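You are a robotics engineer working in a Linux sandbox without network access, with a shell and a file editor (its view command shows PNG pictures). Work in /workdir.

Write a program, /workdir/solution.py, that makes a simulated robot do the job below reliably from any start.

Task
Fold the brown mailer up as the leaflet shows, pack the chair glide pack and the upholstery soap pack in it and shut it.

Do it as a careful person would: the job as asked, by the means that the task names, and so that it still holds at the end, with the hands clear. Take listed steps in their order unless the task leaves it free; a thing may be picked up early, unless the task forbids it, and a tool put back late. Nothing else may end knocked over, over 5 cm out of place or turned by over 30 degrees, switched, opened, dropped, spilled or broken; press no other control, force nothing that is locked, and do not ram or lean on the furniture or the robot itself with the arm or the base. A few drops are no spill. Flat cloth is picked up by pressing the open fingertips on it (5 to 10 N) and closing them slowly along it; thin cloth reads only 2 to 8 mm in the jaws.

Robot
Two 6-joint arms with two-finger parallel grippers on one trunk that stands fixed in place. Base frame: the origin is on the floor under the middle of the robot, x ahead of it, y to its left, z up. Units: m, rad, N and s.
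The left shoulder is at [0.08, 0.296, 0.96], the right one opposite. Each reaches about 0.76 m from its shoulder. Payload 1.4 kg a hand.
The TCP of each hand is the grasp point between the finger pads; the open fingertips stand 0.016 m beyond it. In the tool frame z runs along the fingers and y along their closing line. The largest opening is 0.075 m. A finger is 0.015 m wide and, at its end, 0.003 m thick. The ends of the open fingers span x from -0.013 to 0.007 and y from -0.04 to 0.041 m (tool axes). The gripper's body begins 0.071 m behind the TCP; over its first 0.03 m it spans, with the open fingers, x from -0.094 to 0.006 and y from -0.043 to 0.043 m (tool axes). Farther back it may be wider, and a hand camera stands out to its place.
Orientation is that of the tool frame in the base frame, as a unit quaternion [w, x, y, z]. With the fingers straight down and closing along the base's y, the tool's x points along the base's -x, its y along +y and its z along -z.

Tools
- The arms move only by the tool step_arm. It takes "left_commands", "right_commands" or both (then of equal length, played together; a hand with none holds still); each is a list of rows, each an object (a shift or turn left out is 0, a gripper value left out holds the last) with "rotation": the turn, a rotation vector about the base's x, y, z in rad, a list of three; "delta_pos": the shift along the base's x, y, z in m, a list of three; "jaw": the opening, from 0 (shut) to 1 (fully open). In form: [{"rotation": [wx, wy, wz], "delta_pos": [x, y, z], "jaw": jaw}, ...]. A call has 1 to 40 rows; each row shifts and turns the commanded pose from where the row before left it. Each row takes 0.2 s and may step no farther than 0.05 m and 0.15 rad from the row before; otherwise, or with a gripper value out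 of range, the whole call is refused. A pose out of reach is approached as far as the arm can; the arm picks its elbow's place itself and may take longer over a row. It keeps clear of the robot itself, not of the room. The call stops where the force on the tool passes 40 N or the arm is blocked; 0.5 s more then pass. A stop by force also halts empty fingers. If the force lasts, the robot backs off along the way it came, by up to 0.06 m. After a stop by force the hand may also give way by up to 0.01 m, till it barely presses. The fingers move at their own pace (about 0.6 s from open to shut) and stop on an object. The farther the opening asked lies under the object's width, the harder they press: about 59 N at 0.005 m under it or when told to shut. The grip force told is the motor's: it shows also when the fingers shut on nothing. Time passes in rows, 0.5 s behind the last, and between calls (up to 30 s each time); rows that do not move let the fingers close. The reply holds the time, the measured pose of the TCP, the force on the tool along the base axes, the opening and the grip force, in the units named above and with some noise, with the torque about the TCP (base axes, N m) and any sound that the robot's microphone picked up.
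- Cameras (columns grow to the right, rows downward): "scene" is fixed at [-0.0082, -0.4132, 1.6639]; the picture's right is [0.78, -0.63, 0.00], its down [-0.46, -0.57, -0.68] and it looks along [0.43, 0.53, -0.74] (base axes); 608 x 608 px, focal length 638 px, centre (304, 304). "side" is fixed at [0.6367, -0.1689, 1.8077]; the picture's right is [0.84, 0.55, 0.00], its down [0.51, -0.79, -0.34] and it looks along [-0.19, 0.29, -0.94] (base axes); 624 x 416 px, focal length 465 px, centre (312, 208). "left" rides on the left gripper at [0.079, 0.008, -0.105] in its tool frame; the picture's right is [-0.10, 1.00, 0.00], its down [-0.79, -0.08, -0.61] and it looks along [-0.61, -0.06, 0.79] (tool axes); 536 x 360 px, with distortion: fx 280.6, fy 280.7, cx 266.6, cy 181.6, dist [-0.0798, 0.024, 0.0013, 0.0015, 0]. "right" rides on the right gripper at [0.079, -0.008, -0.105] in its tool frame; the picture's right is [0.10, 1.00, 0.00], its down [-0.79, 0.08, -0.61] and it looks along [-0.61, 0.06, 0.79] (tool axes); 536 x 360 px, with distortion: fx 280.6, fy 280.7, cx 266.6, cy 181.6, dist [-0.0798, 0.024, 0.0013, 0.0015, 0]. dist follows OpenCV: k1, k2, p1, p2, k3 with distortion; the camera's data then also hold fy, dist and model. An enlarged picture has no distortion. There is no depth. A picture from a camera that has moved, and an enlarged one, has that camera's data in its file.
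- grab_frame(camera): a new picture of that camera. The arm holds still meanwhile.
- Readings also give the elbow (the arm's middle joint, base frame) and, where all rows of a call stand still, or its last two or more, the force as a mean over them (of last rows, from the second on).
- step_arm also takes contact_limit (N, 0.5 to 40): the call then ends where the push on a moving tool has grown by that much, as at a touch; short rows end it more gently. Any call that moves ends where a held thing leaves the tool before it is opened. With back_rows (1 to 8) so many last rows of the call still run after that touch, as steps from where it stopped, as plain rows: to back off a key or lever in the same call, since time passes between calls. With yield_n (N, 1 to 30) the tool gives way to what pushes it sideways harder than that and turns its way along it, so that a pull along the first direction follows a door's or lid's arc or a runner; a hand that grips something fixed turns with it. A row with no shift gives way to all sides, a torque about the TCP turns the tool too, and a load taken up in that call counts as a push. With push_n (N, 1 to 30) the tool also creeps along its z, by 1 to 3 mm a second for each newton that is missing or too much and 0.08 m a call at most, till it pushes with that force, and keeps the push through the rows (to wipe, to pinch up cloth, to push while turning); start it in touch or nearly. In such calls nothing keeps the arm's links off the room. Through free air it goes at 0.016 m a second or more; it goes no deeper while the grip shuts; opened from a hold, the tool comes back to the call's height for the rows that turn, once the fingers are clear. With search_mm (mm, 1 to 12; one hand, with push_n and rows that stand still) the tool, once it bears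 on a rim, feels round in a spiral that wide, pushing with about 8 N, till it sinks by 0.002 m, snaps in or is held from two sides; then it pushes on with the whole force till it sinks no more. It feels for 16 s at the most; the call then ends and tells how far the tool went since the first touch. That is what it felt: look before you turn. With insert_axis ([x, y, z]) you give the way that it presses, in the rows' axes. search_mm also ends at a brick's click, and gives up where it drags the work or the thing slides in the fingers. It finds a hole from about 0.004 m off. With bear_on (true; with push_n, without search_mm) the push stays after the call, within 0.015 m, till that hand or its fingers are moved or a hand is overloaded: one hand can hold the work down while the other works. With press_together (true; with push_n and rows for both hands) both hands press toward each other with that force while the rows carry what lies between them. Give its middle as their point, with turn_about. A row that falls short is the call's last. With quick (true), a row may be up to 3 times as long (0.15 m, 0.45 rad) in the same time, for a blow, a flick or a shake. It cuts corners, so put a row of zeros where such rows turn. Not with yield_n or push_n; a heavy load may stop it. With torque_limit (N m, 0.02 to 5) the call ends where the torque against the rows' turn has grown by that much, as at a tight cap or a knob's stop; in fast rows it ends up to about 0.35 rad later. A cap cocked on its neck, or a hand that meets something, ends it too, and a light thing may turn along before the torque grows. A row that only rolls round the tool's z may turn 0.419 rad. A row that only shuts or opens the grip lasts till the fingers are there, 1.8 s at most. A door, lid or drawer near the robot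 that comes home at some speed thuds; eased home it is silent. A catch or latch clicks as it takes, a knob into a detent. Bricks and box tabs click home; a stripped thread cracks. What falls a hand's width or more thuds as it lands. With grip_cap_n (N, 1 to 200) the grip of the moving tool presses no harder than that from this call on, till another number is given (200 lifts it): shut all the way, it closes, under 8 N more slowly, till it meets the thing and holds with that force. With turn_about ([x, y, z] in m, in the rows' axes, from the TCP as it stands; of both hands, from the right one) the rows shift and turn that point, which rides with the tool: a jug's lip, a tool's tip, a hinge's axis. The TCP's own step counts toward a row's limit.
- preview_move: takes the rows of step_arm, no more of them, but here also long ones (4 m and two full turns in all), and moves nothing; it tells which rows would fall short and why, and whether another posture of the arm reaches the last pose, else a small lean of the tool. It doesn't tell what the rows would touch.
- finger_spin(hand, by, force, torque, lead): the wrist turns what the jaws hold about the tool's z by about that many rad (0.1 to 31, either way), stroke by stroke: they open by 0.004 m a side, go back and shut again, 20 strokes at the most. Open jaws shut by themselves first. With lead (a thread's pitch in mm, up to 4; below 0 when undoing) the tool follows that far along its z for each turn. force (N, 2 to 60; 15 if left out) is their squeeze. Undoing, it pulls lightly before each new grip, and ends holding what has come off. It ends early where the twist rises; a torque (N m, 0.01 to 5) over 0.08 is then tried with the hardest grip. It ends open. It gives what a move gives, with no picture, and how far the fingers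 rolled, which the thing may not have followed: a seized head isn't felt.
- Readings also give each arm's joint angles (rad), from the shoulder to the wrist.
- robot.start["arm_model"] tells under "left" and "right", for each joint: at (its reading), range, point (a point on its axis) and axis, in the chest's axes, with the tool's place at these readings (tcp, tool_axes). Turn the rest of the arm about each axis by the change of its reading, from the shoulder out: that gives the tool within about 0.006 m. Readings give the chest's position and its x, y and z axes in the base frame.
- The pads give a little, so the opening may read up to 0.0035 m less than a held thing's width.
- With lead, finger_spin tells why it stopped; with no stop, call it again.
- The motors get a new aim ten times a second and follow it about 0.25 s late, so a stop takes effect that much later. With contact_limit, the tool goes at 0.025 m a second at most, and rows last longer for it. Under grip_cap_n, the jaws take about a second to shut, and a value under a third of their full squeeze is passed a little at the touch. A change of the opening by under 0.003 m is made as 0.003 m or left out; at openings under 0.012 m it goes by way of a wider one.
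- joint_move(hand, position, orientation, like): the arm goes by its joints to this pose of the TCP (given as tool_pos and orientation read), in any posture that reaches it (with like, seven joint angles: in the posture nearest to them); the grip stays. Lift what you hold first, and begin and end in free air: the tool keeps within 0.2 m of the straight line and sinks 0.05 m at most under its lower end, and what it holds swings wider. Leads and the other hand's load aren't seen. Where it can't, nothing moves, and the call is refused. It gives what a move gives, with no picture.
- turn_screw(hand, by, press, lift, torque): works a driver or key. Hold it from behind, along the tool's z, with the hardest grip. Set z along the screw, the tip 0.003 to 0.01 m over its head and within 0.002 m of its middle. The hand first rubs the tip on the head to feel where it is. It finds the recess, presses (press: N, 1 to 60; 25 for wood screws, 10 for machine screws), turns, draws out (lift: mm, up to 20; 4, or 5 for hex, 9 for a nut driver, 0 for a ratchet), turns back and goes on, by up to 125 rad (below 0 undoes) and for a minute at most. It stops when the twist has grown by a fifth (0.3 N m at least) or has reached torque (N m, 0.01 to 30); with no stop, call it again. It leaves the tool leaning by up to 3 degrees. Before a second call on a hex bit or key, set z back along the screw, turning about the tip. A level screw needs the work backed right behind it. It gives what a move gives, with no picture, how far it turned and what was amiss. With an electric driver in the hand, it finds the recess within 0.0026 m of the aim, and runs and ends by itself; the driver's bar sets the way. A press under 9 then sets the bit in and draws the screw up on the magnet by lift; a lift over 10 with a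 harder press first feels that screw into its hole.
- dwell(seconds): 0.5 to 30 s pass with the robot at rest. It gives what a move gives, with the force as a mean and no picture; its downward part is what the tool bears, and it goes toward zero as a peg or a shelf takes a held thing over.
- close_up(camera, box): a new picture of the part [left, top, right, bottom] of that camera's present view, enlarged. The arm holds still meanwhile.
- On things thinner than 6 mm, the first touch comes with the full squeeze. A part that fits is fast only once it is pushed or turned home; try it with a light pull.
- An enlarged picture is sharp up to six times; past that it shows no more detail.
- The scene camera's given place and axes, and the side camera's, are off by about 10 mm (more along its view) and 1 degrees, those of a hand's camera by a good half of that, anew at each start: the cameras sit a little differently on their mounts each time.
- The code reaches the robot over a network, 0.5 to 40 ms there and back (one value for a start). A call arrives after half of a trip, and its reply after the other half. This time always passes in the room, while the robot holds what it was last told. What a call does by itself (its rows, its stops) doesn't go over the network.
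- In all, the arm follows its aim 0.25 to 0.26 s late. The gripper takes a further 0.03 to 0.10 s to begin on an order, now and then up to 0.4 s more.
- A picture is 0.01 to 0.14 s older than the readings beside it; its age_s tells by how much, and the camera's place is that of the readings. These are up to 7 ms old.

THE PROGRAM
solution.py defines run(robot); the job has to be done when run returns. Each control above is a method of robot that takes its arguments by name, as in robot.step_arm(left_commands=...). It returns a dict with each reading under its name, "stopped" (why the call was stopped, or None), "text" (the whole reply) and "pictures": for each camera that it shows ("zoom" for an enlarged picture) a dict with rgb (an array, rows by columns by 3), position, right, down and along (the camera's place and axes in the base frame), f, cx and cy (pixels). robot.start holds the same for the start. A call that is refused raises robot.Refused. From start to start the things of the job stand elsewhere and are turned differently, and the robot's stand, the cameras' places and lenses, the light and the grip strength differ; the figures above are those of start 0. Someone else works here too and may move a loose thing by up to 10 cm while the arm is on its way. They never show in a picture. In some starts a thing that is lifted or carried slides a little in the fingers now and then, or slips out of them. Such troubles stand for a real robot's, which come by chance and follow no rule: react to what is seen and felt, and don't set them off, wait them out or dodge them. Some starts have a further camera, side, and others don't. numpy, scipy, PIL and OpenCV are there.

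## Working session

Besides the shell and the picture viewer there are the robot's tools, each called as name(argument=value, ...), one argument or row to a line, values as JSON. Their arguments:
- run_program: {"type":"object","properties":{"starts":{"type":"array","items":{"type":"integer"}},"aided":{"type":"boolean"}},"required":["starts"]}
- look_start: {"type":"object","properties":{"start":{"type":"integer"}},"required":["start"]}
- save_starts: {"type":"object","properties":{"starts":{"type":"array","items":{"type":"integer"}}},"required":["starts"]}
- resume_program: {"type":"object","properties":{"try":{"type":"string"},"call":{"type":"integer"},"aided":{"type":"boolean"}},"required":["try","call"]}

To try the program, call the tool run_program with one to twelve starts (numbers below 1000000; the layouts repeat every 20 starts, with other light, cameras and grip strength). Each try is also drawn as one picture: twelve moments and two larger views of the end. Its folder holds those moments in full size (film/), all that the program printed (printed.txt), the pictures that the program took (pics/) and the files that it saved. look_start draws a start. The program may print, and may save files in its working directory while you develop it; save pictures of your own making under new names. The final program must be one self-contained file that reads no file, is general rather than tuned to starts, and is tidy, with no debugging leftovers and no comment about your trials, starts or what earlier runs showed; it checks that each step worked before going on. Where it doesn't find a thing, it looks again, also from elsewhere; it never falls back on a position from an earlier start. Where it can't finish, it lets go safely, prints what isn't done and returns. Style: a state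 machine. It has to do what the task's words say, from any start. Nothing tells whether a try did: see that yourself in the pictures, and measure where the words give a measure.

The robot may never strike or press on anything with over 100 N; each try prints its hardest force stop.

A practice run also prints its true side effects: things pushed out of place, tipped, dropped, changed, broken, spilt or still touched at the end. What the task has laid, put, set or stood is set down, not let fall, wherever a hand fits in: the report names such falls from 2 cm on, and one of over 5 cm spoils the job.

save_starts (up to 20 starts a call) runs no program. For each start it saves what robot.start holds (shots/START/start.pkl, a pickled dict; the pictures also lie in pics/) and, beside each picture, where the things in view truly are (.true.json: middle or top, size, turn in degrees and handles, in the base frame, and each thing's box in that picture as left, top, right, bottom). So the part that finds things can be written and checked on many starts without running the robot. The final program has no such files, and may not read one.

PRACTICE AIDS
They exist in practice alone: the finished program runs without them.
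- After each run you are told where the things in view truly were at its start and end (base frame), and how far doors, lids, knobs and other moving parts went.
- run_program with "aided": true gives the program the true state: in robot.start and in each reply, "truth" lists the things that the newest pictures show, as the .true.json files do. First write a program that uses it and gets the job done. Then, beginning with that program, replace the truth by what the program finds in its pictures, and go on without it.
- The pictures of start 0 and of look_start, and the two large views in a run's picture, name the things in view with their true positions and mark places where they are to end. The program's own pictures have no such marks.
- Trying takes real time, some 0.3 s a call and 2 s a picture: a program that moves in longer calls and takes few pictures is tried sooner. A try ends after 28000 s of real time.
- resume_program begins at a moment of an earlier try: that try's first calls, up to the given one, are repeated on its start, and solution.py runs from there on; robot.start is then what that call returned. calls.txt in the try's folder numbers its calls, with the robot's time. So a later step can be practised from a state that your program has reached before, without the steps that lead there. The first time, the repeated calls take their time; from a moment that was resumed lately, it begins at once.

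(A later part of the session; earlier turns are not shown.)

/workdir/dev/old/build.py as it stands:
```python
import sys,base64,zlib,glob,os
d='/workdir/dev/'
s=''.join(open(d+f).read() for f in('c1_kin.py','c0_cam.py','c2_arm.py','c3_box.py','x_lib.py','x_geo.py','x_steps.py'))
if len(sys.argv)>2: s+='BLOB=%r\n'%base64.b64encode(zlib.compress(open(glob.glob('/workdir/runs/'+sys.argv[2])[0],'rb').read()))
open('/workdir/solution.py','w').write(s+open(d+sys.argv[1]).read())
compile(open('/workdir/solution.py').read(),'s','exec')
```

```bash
                raise Unfinished(f"the {pack.name} is no longer where it was seen")
            if np.linalg.norm(pack.centre - expected) < 0.02:
                break
        tip, tool, lean = self.grasp_for(pack)
        if np.linalg.norm(turn_of(tool @ arm.tip(planned=True)[1].T)) > 0.3:
            self.fly(self.path(RIGHT).travel(tip + 0.055 * EZ, tool))
        self.go(self.path(RIGHT).line(tip + 0.025 * EZ, tool).line(tip, speed=0.04).wait(2))
        self.go(self.path(RIGHT).grip(0, 7), grip_cap_n=30)
        self.holding[RIGHT] = "pack"
        if abs(arm.width + 0.001 - pack.size[1]) > 0.005:
            raise Unfinished(f"the {pack.name} was missed")
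        self.go(self.path(RIGHT).line(tip + 0.055 * EZ))
        return lean

    def stow(self, pack, u, roll):
        """Set a pack down on the mailer's floor."""
        self.make_room()
        lean, box = self.pick(pack), self.box
        pitch = np.clip(lean, 29, 36 - roll / 4)
        tool, z = box.hand(roll, pitch), 6 + 40 * sin(abs(lean - pitch)) + 25 * sin(roll)
        self.go(self.path(RIGHT).travel(box.at(225, -8, z + 85), tool).line(box.at(u, 0, z + 80), speed=0.1).wait(2))
        path = self.path(RIGHT).line(box.at(u, 4, z + 15)).line(box.at(u, 4, z + 1), speed=0.03)
        self.go(path.line(force=-1.5 * EZ, rows=2).wait(1).line(force=np.zeros(3), rows=1).line(path.tip + 0.001 * EZ))
        self.go(self.path(RIGHT).grip(1000 * pack.size[1] + 9, 5))
        del self.holding[RIGHT]
        self.fly(self.path(RIGHT).line(box.at(u, -6, 100), speed=0.08).line(box.at(195, -20, 135), speed=0.12))
        self.check()
        pack.packed = self.lies_inside(pack)

    def lies_inside(self, pack):
        """Look into the mailer from the front; tell whether the pack is on its floor."""
        box = self.box
        self.fly(self.path(LEFT).grip(75).swing(box.at(0, 15, 190), box.hand(-12, 12)))
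        view = self.view("left")
        self.rest(LEFT)
        return any(np.all(np.abs(box.local(point)[:2]) < (75, 50)) for point in pack.guesses([view], box.centre[2]))

    # Shutting

    def hold_side(self, s):
        if self.holding.get(s) == "side wall":
            return
        if self.holding:
            self.let_go(-s)
            self.check()
        self.pinch(s, self.box.at(s * 89.8, -17, 43), self.box.hand(s * 2, 40), 38, 0.08, "side wall", 0.006, 0.013)
        self.go(self.path(s).line(force=-10 * EZ, rows=3).wait(1))
        self.check()

    def fold_tuck(self):
        self.hold_side(LEFT)
        start = self.box

        def pose(tuck, lid):
            box = start.bent({"tuck": tuck, "lid": lid})
            return (box.on("tuck", 48, 259.5),
                    box.frame("tuck")[0] @ tool_axes(-vec(sin(65), cos(65), 0), vec(cos(65), -sin(65), 0)))

        tuck, lid = start.angles["tuck"], start.angles["lid"]
        self.pinch(RIGHT, *pose(tuck, lid), 52, 0.07, "tuck flap")
        path = self.path(RIGHT)
        for f in parts(12):
            path.line(*pose(tuck + f * (105 - tuck), lid + f * (-25 - lid)))
        self.go(path.wait(2))
        self.robot.dwell(seconds=15)
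        path = self.path(RIGHT)
        for f in parts(6):
            path.line(*pose(105 - 45 * f, 25 * f - 25))
        self.go(path.wait(1).grip(38, 4).line(path.tip - 0.07 * path.tool[:, 2]), may_lose=True)
        del self.holding[RIGHT]
        self.expect({"tuck": 58, "lid": 0})
        self.check("tuck")

    def fold_wing(self, s):
        self.hold_side(-s)
        name, box = NAME[s] + " wing", self.box

        def pose(angle):
            tool = box.hand(s * np.interp(angle, (0, 160), (46, 55)), np.interp(angle, (0, 90, 160), (10, 35, 50)))
            return tool, s * 121, 182

        first = box.angles[name] - 4
        self.push_over(s, name, pose, first, 162, lambda angle: 2.3 * min(1, (angle - first) / 20))
        self.expect({name: 88})
        self.check(name)

    def shut(self):
        """Straddle lid and tuck flap with one hand, bring the flap in behind the front wall, and press the lid home."""
        if self.holding:
            for s in list(self.holding):
                self.let_go(s)
            self.check()
        box, arm = self.box, self.arms[LEFT]
        top, tool = box.at(90.5, 0, 66), box.hand(45, 15)
        path = self.come_to(RIGHT, top + 0.015 * EZ, tool, 0, 0.05)
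        self.go(path.line(top, rows=4).line(force=-14 * EZ, rows=3).wait(1))
        self.holding[RIGHT] = "wall's top"

        def tool_at(pitch):
            return box.axes @ rot_x(rad(pitch)) @ box.axes.T @ box.hand(-22, 0, -90)

        def straddle(lid, tuck, down, pitch, slack):
            bent, across = box.bent({"lid": lid, "tuck": tuck}), box.way(0, cos(pitch), sin(pitch))
            front, normal = bent.on("tuck", 0, 229.5 + down, 0), bent.frame("lid")[0][:, 2]
            opening = np.clip(1000 * (bent.on("lid", 0, 0, 0) - front) @ normal / (across @ normal) + slack, 10, 72)
            return front + across * opening / 2000, tool_at(pitch), opening

        def on_lid(lid, along, opening, pitch):
            rear = box.bent({"lid": lid}).on("lid", 0, 119.4 + along, 0)
            return rear - box.way(0, cos(pitch), sin(pitch)) * opening / 2000, tool_at(pitch), opening

        def follow(offset, tip, tool, opening, back, down):
            """Go on to a pose; give the offset that makes up for how far the hand was pushed off it."""
            self.go(self.path(LEFT).grip(opening).line(tip + offset, tool, force=box.way(0, back, -down), rows=3)
                    .wait(1), may_lose=True)
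            return np.clip(offset + 0.6 * (tip - arm.tip()[0]), -0.025, 0.025)

        # Each stage: lid, tuck flap, the front finger's place on it, pitch, slack in the jaws, push back and down.
        stages = np.array([(box.angles["lid"], box.angles["tuck"], 40, 6, 20, 0, 0), (15, 76, 40, 6, 20, 0, 1.5),
                           (30, 90, 40, 5, 13, 0.5, 2.5), (42, 104, 40, 4, 1, 1, 4.5), (51, 114, 40, 4, -1, 0, 5),
                           (59, 117, 40, 9, -1, -1.2, 5), (69, 112, 36, 17, -1, -2.5, 3.5)])
        tip, tool, opening = straddle(*stages[0, :5])
        above = tip + 0.023 * EZ
        self.fly(self.path(LEFT).grip(opening).swing(above + box.way(-0.1, 0, 0), tool).line(above))
        offset = np.zeros(3)
        for before, after in zip(stages, stages[1:]):
            for stage in before + np.outer(parts(3), after - before):
                offset = follow(offset, *straddle(*stage[:5]), *stage[5:])
        offset *= 0.5
        for stage in ((71, 52, 62, 14), (73, 56, 68, 10), (76, 60, 72, 6), (81, 64, 72, 5), (86, 64, 72, 5),
                      (90, 64, 72, 5)):
            offset = follow(offset, *on_lid(*stage), -2 * (stage[0] < 80), 4)
        self.go(self.path(LEFT).line(force=-5 * EZ, rows=2).wait(3))
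        self.robot.dwell(seconds=20)
        path = self.path(LEFT).line(force=np.zeros(3), rows=2)
        self.go(path.line(path.tip + 0.09 * EZ), may_lose=True)
        self.expect({"lid": 90, "tuck": 89, "left wing": 89, "right wing": 89})
        self.let_go(RIGHT)
        self.check("lid")

    # Getting clear

    def withdraw(self):
        """Let go of everything and take both hands up."""
        for s, arm in self.arms.items():
            path = self.path(s).line(force=np.zeros(3), rows=2)
            if self.holding.pop(s, None) == "pack":
                path.line(vec(*path.tip[:2], self.box.centre[2] + 0.008))
            self.go(path.wait(1), may_lose=True)
            self.go(self.backed_out(self.path(s).grip(1000 * arm.width + 20, 4), 0.12), may_lose=True)


class State:
    """A state of the job: what is done in it, when it is over, and the state to go back to if it fails."""

    def __init__(self, name, act, is_over, back_to=None, tries=3):
        self.name, self.act, self.is_over = name, act, is_over
        self.back_to, self.tries = back_to or name, tries


def make_states(job):
    def bent(name, least):
        return lambda: job.box.angles[name] >= least

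    def flap_bent(s, least):
        return lambda: job.box.flap(s) >= least

    states = [State("find the mailer", job.find, lambda: job.box is not None),
              State("lay it ready", job.centre, job.centred, tries=4),
              State("calibrate", job.calibrate_fully, lambda: job.calibrated and job.centred(), "lay it ready")]
    states += [State(f"raise the {NAME[s]} flap", partial(job.raise_flap, s), flap_bent(s, 42), tries=4)
               for s in (RIGHT, LEFT)]
    states += [State("fold the front and back walls", job.fold_front_and_back, bent("back", 55))]
    for s in (LEFT, RIGHT):
        side = NAME[s]
        states += [State(f"fold the {side} {END[end]} ear", partial(job.fold_ear, s, end),
                         bent(f"{side} {END[end]} ear", 80)) for end in (BACK_END, FRONT_END)]
        states += [State(f"fold the {side} flap", partial(job.fold_flap, s), flap_bent(s, 88)),
                   State(f"stand the back wall up for the {side} wall", partial(job.straighten_back, s),
                         bent("back", 79)),
                   State(f"lock the {side} wall", partial(job.roll_side, s), lambda s=s: s in job.locked,
                         f"fold the {side} back ear")]
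    states += [State(f"pack the {pack.name}", partial(job.stow, pack, u, roll), lambda pack=pack: pack.packed, tries=5)
               for pack, u, roll in zip(job.packs, (-37, 27), (12, 0))]
    states += [State("fold the tuck flap", job.fold_tuck, bent("tuck", 45))]
    states += [State(f"fold the {NAME[s]} wing", partial(job.fold_wing, s), bent(NAME[s] + " wing", 83))
               for s in (RIGHT, LEFT)]
    return states + [State("shut the lid", job.shut, bent("lid", 84), "fold the tuck flap")]


def work(job, states, index=0):
    """Go through the states; give the number of the one that could not be done, or None."""
    names = [state.name for state in states]
    while index < len(states):
        state = states[index]
        if state.is_over():
            index += 1
            continue
        if not state.tries:
            return index
        state.tries -= 1
        job.enter(state, index)
        try:
            state.act()
        except (Unfinished, job.robot.Refused) as trouble:
            print(f"{state.name}: {trouble}")
            job.recover()
        if not state.is_over():
            index = names.index(state.back_to)
    return None


E
sed -i 's/^import re$/import re\nfrom functools import partial/' c1_kin.py
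cat > d_dev.py <<'E'
# ---- development wrapper
import pickle,base64,zlib,time,traceback
np.set_printoptions(precision=3,suppress=True,linewidth=200)
nums=lambda v:'('+','.join(f'{a:.0f}' for a in v)+')'
TRUE={n:'brown mailer '+{'front':'front wall','back':'back wall','tuck':'tuck flap'}.get(n,n.replace('outer','outer wall').replace('inner','inner wall').replace(' top',' wall top').replace('wing','lid wing')) for n in CREASES}
SH={n:''.join(w[0] for w in n.split()) if ' ' in n else n[0].upper() for n in CREASES}
class Spy:
    def __init__(s,robot): s.r=robot;s.Refused=robot.Refused;s.start=robot.start;s.calls=0;s.job=None;s.time=0
    def __getattr__(s,n):
        def f(**k):
            r=getattr(s.r,n)(**k);s.calls+=1;s.time=r.get('time_s',s.time)
            if s.job is not None:
                for t in r.get('truth',[]): s.job.T[t['name']]=t;s.job.fresh[t['name']]=s.calls
                if n=='grab_frame': s.job.pics.append(r['pictures'][k['camera']])
            if r.get('heard'): print('  heard',r['heard'])
            for key in r:
                if 'out of reach' in key: print('  !',key[:5],r[key][:90])
            if r.get('stopped'): print('  stop',r['stopped'][:90])
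            return r
        return f
def felt(a):
    pts,ax,p,T=chain(a.hand,a.measured);J=np.cross(ax,p+T@TIP-pts);w=1/(LAG_SCATTER*STIFFNESS)
    return a.force+np.linalg.lstsq(J*w[:,None],STIFFNESS*(a.q-a.measured)*w,rcond=None)[0]
class Halt(BaseException): pass
class Dev(Job):
    G=None;n=0;state=''
    def __init__(s,robot): super().__init__(robot);s.T={};s.fresh={};s.pics=[]
    def enter(s,state,index):
        if index>=STOP: raise Halt
        s.state=state.name;r=s.robot;s.pics=[];d={k:v for k,v in s.__dict__.items() if k!='robot'};d['index']=index;d['calls']=r.calls+1
        d['arms']={k:a.__dict__ for k,a in s.arms.items()};d['packs']=[p.__dict__ for p in s.packs];d['box']=s.box and s.box.__dict__
        if not DRY and r.calls>getattr(s,'calls0',0): r.dwell(seconds=.5);pickle.dump(d,open(f'{r.calls}.state','wb'))
        print(f'[{index}] {state.name} call {r.calls} t{r.time:.0f}')
    def truth(s,since):
        "true box in my frame, and the angles seen lately"
        if s.G is None or s.fresh.get('brown mailer',-1)<since: return None,{}
        m=s.T['brown mailer'];R,t=s.G;A={n:s.T[k]['now'] for n,k in TRUE.items() if s.fresh.get(k,-1)>=since}
        return Mailer(vec(*(R@vec(*m['centre'])+t)[:2],s.box.centre[2]),R@rot_z(rad(m['yaw']))),A
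    def sight_blank(s,count):
        cal=calibrate;log=[]
        def spy(*a): o=cal(*a);log.append(o[1]);return o
        globals()['calibrate']=spy
        try: super().sight_blank(count)
        finally: globals()['calibrate']=cal;print('  cal',len(log),np.round(log[-1:],2))
        if 'brown mailer' in s.T:
            m=s.T['brown mailer'];R=rot_z(s.box.yaw-rad(m['yaw']));s.G=R,s.box.centre-R@vec(*m['centre'][:2],.74)
            print('  gauge',nums((s.box.centre-vec(*m['centre'][:2],.74))*1e3),round(np.degrees(wrap(s.box.yaw-rad(m['yaw']))),1),'mat',s.mat)
    def view(s,camera):
        v=super().view(camera);v.raw=(s.pics[-1],(v.axes,v.place),[p for a in s.arms.values() for p in a.solids(a.hand!=camera)])
        if s.state.startswith('pack'): s.keep(dict(raw=[v.raw],box=s.box.__dict__,T=s.T,G=s.G,state=s.state),'pk')
        return v
    def keep(s,d,kind):
        if not DRY: s.n+=1;open(f'{s.n:03d}.{kind}','wb').write(zlib.compress(pickle.dumps(d),1))
    def measure(s,views,moved,fixed):
        since=s.robot.calls-1;exp=s.box
        if CHEAT and 'side' in s.cams: s.robot.grab_frame(camera='side')
        true,A=s.truth(since);s.keep(dict(raw=[v.raw for v in views],box=exp.__dict__,moved=moved,fixed=fixed,true=true and true.__dict__,A=A,state=s.state,holding=dict(s.holding)),'look')
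        got=fit_mailer(exp,views,moved,fixed);o=f'  look{s.n} '
        dev=lambda a,b:nums(b.local(a.centre)[:2])+f'y{np.degrees(wrap(a.yaw-b.yaw)):.1f}'
        if got is None: o+='LOST '
        else: o+='%d/%d '%edge_support(got,views)+'moved'+dev(got,exp)+' '+' '.join(f'{SH[n]}={got.angles[n]:.0f}' for n in CREASES if n in moved or abs(got.angles[n]-exp.angles[n])>4)
        if true is not None:
            g=got or exp;o+=' | err'+dev(g,true)+(f" tilt{s.T['brown mailer']['tilt']}" if s.T['brown mailer']['tilt'] else '')+' '+' '.join(f'{SH[n]}:{a:.0f}' for n,a in A.items() if n in moved or abs(a-g.angles[n])>5)
            if CHEAT:
                if got is None or np.linalg.norm(g.centre-true.centre)>.004 or abs(wrap(g.yaw-true.yaw))>.035: g=true.bent(g.angles);o+=' CHEAT'
                got=g.bent({n:a for n,a in A.items() if n not in fixed})
        print(o)
        if got is None: raise Unfinished('the mailer was not seen where it should be')
        return got
    def pinch(s,side,*a,**k):
        try: super().pinch(side,*a,**k)
        finally: r=s.arms[side];print('  pinch',round(r.width*1e3,1),nums(s.box.local(r.tip()[0])-s.box.local(a[0])))
    def go(s,*paths,**k):
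        super().go(*paths,**k)
        if LOUD and any(w in s.state for w in LOUD):
            _,A=s.truth(-1);old=s.__dict__.setdefault('old',{});o=[f'{SH[n]}={a:.0f}' for n,a in A.items() if abs(a-old.get(n,0))>=2];old.update({n:a for n,a in A.items() if abs(a-old.get(n,0))>=2})
            print('   ',*[f"{p.arm.hand[0]}{nums(s.box.local(p.arm.tip()[0]))} d{nums(s.box.axes.T@(p.arm.tip()[0]-p.tip)*1e3)} f{nums(s.box.axes.T@felt(p.arm))} w{p.arm.width*1e3:.0f}" for p in paths],*o)
    def recover(s):
        if not RECOVER:
            if 'side' in s.cams: s.robot.grab_frame(camera='side')
            raise Halt
        super().recover()
def run(robot):
    spy=Spy(robot);index=0
    if BLOB:
        d=pickle.loads(zlib.decompress(base64.b64decode(BLOB)));job=Dev.__new__(Dev);index=d.pop('index');spy.calls=job.calls0=d.pop('calls');job.__dict__.update(d);job.robot=spy
        def mk(c,v): o=c.__new__(c);o.__dict__.update(v);return o
        job.arms={k:mk(Arm,v) for k,v in d['arms'].items()};job.packs=[mk(Pack,v) for v in d['packs']];job.box=d['box'] and mk(Mailer,d['box'])
    else: job=Dev(spy);job.cams=list(robot.start['pictures']);job.T={t['name']:t for t in robot.start.get('truth',[])}
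    spy.job=job;t0=time.time()
    try: print('RESULT',work(job,make_states(job),index))
    except Halt: print('HALT')
    except Exception: print(traceback.format_exc()[-900:])
    print(f'calls {spy.calls} t{spy.time:.0f} real {time.time()-t0:.0f}')
E
cat > build.py <<'E'
import sys,base64,zlib,glob,os
"build.py final | build.py [state=glob] [CHEAT=1] [STOP=n] [LOUD=a,b] [RECOVER=1]"
d='/workdir/dev/'
s=''.join(open(d+f).read() for f in('c1_kin.py','c0_cam.py','c2_arm.py','c3_box.py','c4_see.py','c5_pack.py','c6_hands.py','c7_job.py'))
if sys.argv[1:]==['final']: s=open(d+'c_head.py').read()+s+open(d+'c8_run.py').read()
else:
    o=dict(a.split('=') for a in sys.argv[1:]);s+=open(d+'d_dev.py').read()
    blob=base64.b64encode(zlib.compress(open(glob.glob('/workdir/runs/'+o['state'])[0],'rb').read())) if 'state' in o else None
    s+=f"DRY=False;CHEAT={o.get('CHEAT',0)};STOP={o.get('STOP',99)};RECOVER={o.get('RECOVER',0)};LOUD={[w for w in o.get('LOUD','').split(',') if w]}\nBLOB={blob!r}\n"
open('/workdir/solution.py','w').write(s);compile(s,'s','exec')
E
cat > dry.py <<'E'
import sys,pickle,os,traceback,numpy as np
exec(compile(open('/workdir/solution.py').read(),'solution.py','exec'));DRY=True
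src=open('/workdir/dev/old/x_geo.py').read();FING=FINGER;exec(src[:src.index('def panel_dist')].replace("_box(.06,.1,.024,-.095,-.135)","_box(.063,.097,.018,-.092,-.128)"))
LAY=pickle.load(open('/workdir/dev/layouts.pkl','rb'))
def panel_dist(box,P,name):
    A,t=box.frame(name);Q=(P-t)@A*1e3;a=PANELS[name][3];Q=Q[np.abs(Q[:,2])<30]
    if not len(Q): return 99
    d=np.roll(a,-1,0)-a;w=Q[:,None,:2]-a;s=np.clip((w*d).sum(2)/(d*d).sum(1),0,1);e=np.linalg.norm(w-s[...,None]*d,axis=2).min(1)
    cr=((a[:,1]>Q[:,None,1])!=((a+d)[:,1]>Q[:,None,1]))&(w[...,0]<d[:,0]*w[...,1]/(d[:,1]+1e-12));e[cr.sum(1)%2==1]=0
    return np.hypot(e,np.maximum(np.abs(Q[:,2]-1.5)-1.5,0)).min()
def clearance(job,st,moving,free):
    H={h:hand_pts(job.arms[h],*st[h]) for h in st};o={};D=job.true_mat-[.534,.146,.74]
    l,r=H[LEFT],H[RIGHT];A=np.vstack(l[:2])[::2];B=np.vstack(r[:2])[::2];tb=cKDTree(B);q=lambda t,P:t.query(P,distance_upper_bound=.11)[0].min()
    o['hands']=1e3*min(q(tb,A),q(cKDTree(r[1]),l[1])-.015,q(tb,l[2])-.04,q(cKDTree(r[2]),A)-.04,q(cKDTree(r[2]),l[2])-.08)
    for s in moving:
        f,b,k,shaft=H[s];h=NAME[s][0];P=np.vstack([f,b]);qq=st[s][0]
        o[h+':table']=1e3*(b[:,2].min()-.74);o[h+':J%d'%(1+np.minimum(np.minimum(qq-Q_LOW,Q_HIGH-qq),[9,9,(qq[2]-.4)/2,9,9,9]).argmin())]=300*joint_margin(qq)
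        o[h+':plate']=1e3*np.hypot(np.maximum(P[:,0]-.17,0),np.maximum(np.abs(P[:,2]-.87)-.02,0)).min()
        cyl=lambda P:np.hypot(np.maximum(np.linalg.norm((P-D)[:,:2]-[.55,.455],axis=1)-.034,0),np.maximum(P[:,2]-.923,0)).min()
        o[h+':roller']=1e3*min(cyl(P),cyl(k)-.04);Q=P-D
        o[h+':tray']=1e3*np.linalg.norm(np.maximum(np.abs(Q-[.435,-.235,.752])-[.108,.108,.013],0),axis=1).min()+8
        Z=Q[(Q[:,1]>-.05)&(Q[:,2]<1.02)];o[h+':leaflet']=1e3*(((Z-[.75,0,.74])@[-.87,0,.5]).min(initial=1))
        for p in job.packs:
            t=job.lay['packs'][p.name]
            if not p.packed and not job.state.startswith('pack'): o[h+':pack']=min(o.get(h+':pack',99),8+1e3*np.linalg.norm(np.maximum(np.abs((P-t['centre'])@rot_z(rad(t['yaw'])))-p.size/2,0),axis=1).min())
        if free and job.box is not None and job.holding.get(LEFT)!='flap':
            for n in PANELS: o[h+'~'+n]=panel_dist(job.box,P,n)+6
    return o
class Mock:
    class Refused(Exception): pass
    def __init__(s,n): s.start=pickle.load(open(f'/workdir/shots/{n}/start.pkl','rb'));s.t=0
    def __getattr__(s,n):
        def f(**k):
            s.t+=.5+.2*len(k.get('left_commands',k.get('right_commands',[])))+k.get('seconds',0);r={'stopped':None,'heard':'click'}
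            for a in s.job.arms.values():
                q=a.q;h=a.hand;r[h+'_joint angles']=[q[0],q[1],0,*q[2:]];r[h+'_gripper_width']=max(a.jaw*.075,s.job.w);r[h+'_tool_pos']=[0,0,0];r[h+'_orientation']=[1,0,0,0]
            return r
        return f
class Dry(Job):
    w=.002;free=False
    def enter(s,state,i):
        if i>=LAST: raise Halt
        s.state=state.name;s.i=i;s.w=.002
    def find(s):
        s.fly(*(s.path(h).grip(0).travel(*s.standby(h)) for h in s.arms));s.box=Mailer(s.lay['C'],rot_z(rad(s.lay['yaw'])));s.mat=s.true_mat;s.sight_blank(3)
    def sight_blank(s,n):
        for h in s.arms:
            for p in s.viewpoints(h,n): s.fly(s.path(h).travel(*p))
            s.fly(s.path(h).travel(*s.standby(h)))
    def view(s,c): return None
    def measure(s,v,moved,fixed): return s.box.bent({'back':66}) if 'left back ear' in moved else s.box
    def pinch(s,h,*a): s.w=.008 if 'side wall' in a else .002;super().pinch(h,*a)
    def pick(s,p):
        t=s.lay['packs'][p.name];s.w=p.size[1]
        def loc(*a): p.centre,p.axes=vec(*t['centre']),rot_z(rad(t['yaw']));return True
        p.locate=loc;p.guesses=lambda *a:[s.box.centre];l=super().pick(p);s.W.setdefault(s.i,{})['lean']=-l;return l
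    def fly(s,*p,**k): s.free=True;super().fly(*p,**k);s.free=False
    def go(s,*paths,**k):
        st={h:(a.q,a.jaw) for h,a in s.arms.items()};n=max(len(p.rows) for p in paths);side={a:h for h,a in s.arms.items()};W=s.W.setdefault(s.i,{})
        for j in list(range(1,n,3))+[n-1] if s.i>=FIRST else():
            for p in paths:
                if p.rows: st[side[p.arm]]=p.rows[min(j,len(p.rows)-1)][:2]
            for key,v in clearance(s,st,[side[p.arm] for p in paths],s.free).items(): W[key]=min(W.get(key,1e9),v)
        super().go(*paths,**k)
    def recover(s): traceback.print_exc(limit=-3);raise Halt
FIRST,LAST=int(sys.argv[1]),int(sys.argv[2])
for n in map(int,sys.argv[3:]):
    m=Mock(n);job=Dry(m);m.job=job;job.lay=LAY[n];job.W={};job.true_mat=job.lay['mat']
    try: work(job,make_states(job))
    except Halt: pass
    print(n,job.true_mat[:2],round(m.t),'s',' '.join(f'[{i}] '+' '.join(f'{k}={v:.0f}' for k,v in W.items() if v<12) for i,W in job.W.items() if min(W.values(),default=99)<12),flush=True)
E
export OMP_NUM_THREADS=1; python3 build.py; time python3 dry.py 0 99 9
```

```text
Traceback (most recent call last):
  File "/workdir/dev/dry.py", line 69, in <module>
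    try: work(job,make_states(job))
         ~~~~^^^^^^^^^^^^^^^^^^^^^^
  File "solution.py", line 1747, in work
  File "solution.py", line 1282, in fold_front_and_back
  File "/workdir/dev/dry.py", line 52, in pinch
    def pinch(s,h,*a): s.w=.008 if 'side wall' in a else .002;super().pinch(h,*a)
                                   ^^^^^^^^^^^^^^^^
ValueError: The truth value of an array with more than one element is ambiguous. Use a.any() or a.all()

real	0m11.633s
user	0m10.886s
sys	0m0.258s
```

```bash
cd /workdir/dev; ls -la; wc -l c*.py d_dev.py build.py dry.py
```

```text
total 26036
drwxr-xr-x 3 agent agent     4096 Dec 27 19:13 .
drwxr-xr-x 8 agent agent     4096 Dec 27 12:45 ..
-rw-r--r-- 1 agent agent     1133 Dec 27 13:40 an.py
-rwxr-xr-x 1 agent agent       91 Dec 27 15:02 b.sh
-rw-r--r-- 1 agent agent     3210 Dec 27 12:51 base.py
-rw-r--r-- 1 agent agent      797 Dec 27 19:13 build.py
-rw-r--r-- 1 agent agent     4180 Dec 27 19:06 c0_cam.py
-rw-r--r-- 1 agent agent     4273 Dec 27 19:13 c1_kin.py
-rw-r--r-- 1 agent agent    12244 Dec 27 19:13 c2_arm.py
-rw-r--r-- 1 agent agent     4669 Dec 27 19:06 c3_box.py
-rw-r--r-- 1 agent agent    12143 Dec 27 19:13 c4_see.py
-rw-r--r-- 1 agent agent     3083 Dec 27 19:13 c5_pack.py
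-rw-r--r-- 1 agent agent    10156 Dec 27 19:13 c6_hands.py
-rw-r--r-- 1 agent agent    31150 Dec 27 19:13 c7_job.py
-rw-r--r-- 1 agent agent     6448 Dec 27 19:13 d_dev.py
-rw-r--r-- 1 agent agent     4950 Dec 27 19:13 dry.py
-rw-r--r-- 1 agent agent      462 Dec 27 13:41 e1.py
-rw-r--r-- 1 agent agent     1244 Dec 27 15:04 e10.py
-rw-r--r-- 1 agent agent      937 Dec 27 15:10 e11.py
-rw-r--r-- 1 agent agent     1810 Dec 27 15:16 e12.py
-rw-r--r-- 1 agent agent      421 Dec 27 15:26 e13.py
-rw-r--r-- 1 agent agent      197 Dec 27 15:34 e14.py
-rw-r--r-- 1 agent agent     1377 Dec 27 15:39 e15.py
-rw-r--r-- 1 agent agent     1078 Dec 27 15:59 e16.py
-rw-r--r-- 1 agent agent     1035 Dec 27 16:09 e17.py
-rw-r--r-- 1 agent agent     1409 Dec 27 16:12 e18.py
-rw-r--r-- 1 agent agent     2422 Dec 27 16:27 e19.py
-rw-r--r-- 1 agent agent     1138 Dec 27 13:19 e2.py
-rw-r--r-- 1 agent agent      419 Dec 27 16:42 e20.py
-rw-r--r-- 1 agent agent      722 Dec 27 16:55 e21.py
-rw-r--r-- 1 agent agent      196 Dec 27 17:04 e22.py
-rw-r--r-- 1 agent agent      707 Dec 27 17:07 e23.py
-rw-r--r-- 1 agent agent      441 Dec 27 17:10 e24.py
-rw-r--r-- 1 agent agent      747 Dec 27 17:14 e25.py
-rw-r--r-- 1 agent agent      392 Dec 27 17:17 e26.py
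-rw-r--r-- 1 agent agent      124 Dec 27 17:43 e27.py
-rw-r--r-- 1 agent agent      660 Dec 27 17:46 e28.py
-rw-r--r-- 1 agent agent      620 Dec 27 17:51 e29.py
-rw-r--r-- 1 agent agent     1217 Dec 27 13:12 e3.py
-rw-r--r-- 1 agent agent      155 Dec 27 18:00 e30.py
-rw-r--r-- 1 agent agent      428 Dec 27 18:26 e31.py
-rw-r--r-- 1 agent agent      194 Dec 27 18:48 e32.py
-rw-r--r-- 1 agent agent      196 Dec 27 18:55 e33.py
-rw-r--r-- 1 agent agent      848 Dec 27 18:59 e34.py
-rw-r--r-- 1 agent agent     2035 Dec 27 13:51 e4.py
-rw-r--r-- 1 agent agent     1306 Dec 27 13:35 e5.py
-rw-r--r-- 1 agent agent     1053 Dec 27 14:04 e6.py
-rw-r--r-- 1 agent agent      956 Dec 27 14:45 e7.py
-rw-r--r-- 1 agent agent     1290 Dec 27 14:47 e8.py
-rw-r--r-- 1 agent agent     1335 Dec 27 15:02 e9.py
-rw-r--r-- 1 agent agent     1049 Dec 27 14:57 fitcol.py
-rw-r--r-- 1 agent agent     1161 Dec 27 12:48 k0.py
-rw-r--r-- 1 agent agent      397 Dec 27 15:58 k1.py
-rw-r--r-- 1 agent agent     1121 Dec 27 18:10 lab.py
-rw-r--r-- 1 agent agent     1554 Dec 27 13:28 lay.py
-rw-r--r-- 1 agent agent    10620 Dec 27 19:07 layouts.pkl
-rwxr-xr-x 1 agent agent      307 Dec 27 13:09 m.sh
-rw-r--r-- 1 agent agent      772 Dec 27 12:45 mont.py
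drwxr-xr-x 2 agent agent     4096 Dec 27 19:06 old
-rw-r--r-- 1 agent agent      823 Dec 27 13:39 plot.py
-rw-r--r-- 1 agent agent   288060 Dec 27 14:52 prev.pkl
-rw-r--r-- 1 agent agent      950 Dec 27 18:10 rect.py
-rw-r--r-- 1 agent agent 25973006 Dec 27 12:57 res9.pkl
-rw-r--r-- 1 agent agent     1129 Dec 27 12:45 stats.py
-rw-r--r-- 1 agent agent      693 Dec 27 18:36 t.py
-rw-r--r-- 1 agent agent     1894 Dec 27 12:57 t2.py
-rw-r--r-- 1 agent agent      797 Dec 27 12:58 t3.py
-rw-r--r-- 1 agent agent     3727 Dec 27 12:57 vis0.py
-rw-r--r-- 1 agent agent     3262 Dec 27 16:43 x_geo.py
-rw-r--r-- 1 agent agent    12345 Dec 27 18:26 x_lib.py
-rw-r--r-- 1 agent agent    19111 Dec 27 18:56 x_steps.py
   94 c0_cam.py
  149 c1_kin.py
  267 c2_arm.py
  103 c3_box.py
  235 c4_see.py
   67 c5_pack.py
  210 c6_hands.py
  630 c7_job.py
   94 d_dev.py
   10 build.py
   71 dry.py
 1930 total
```

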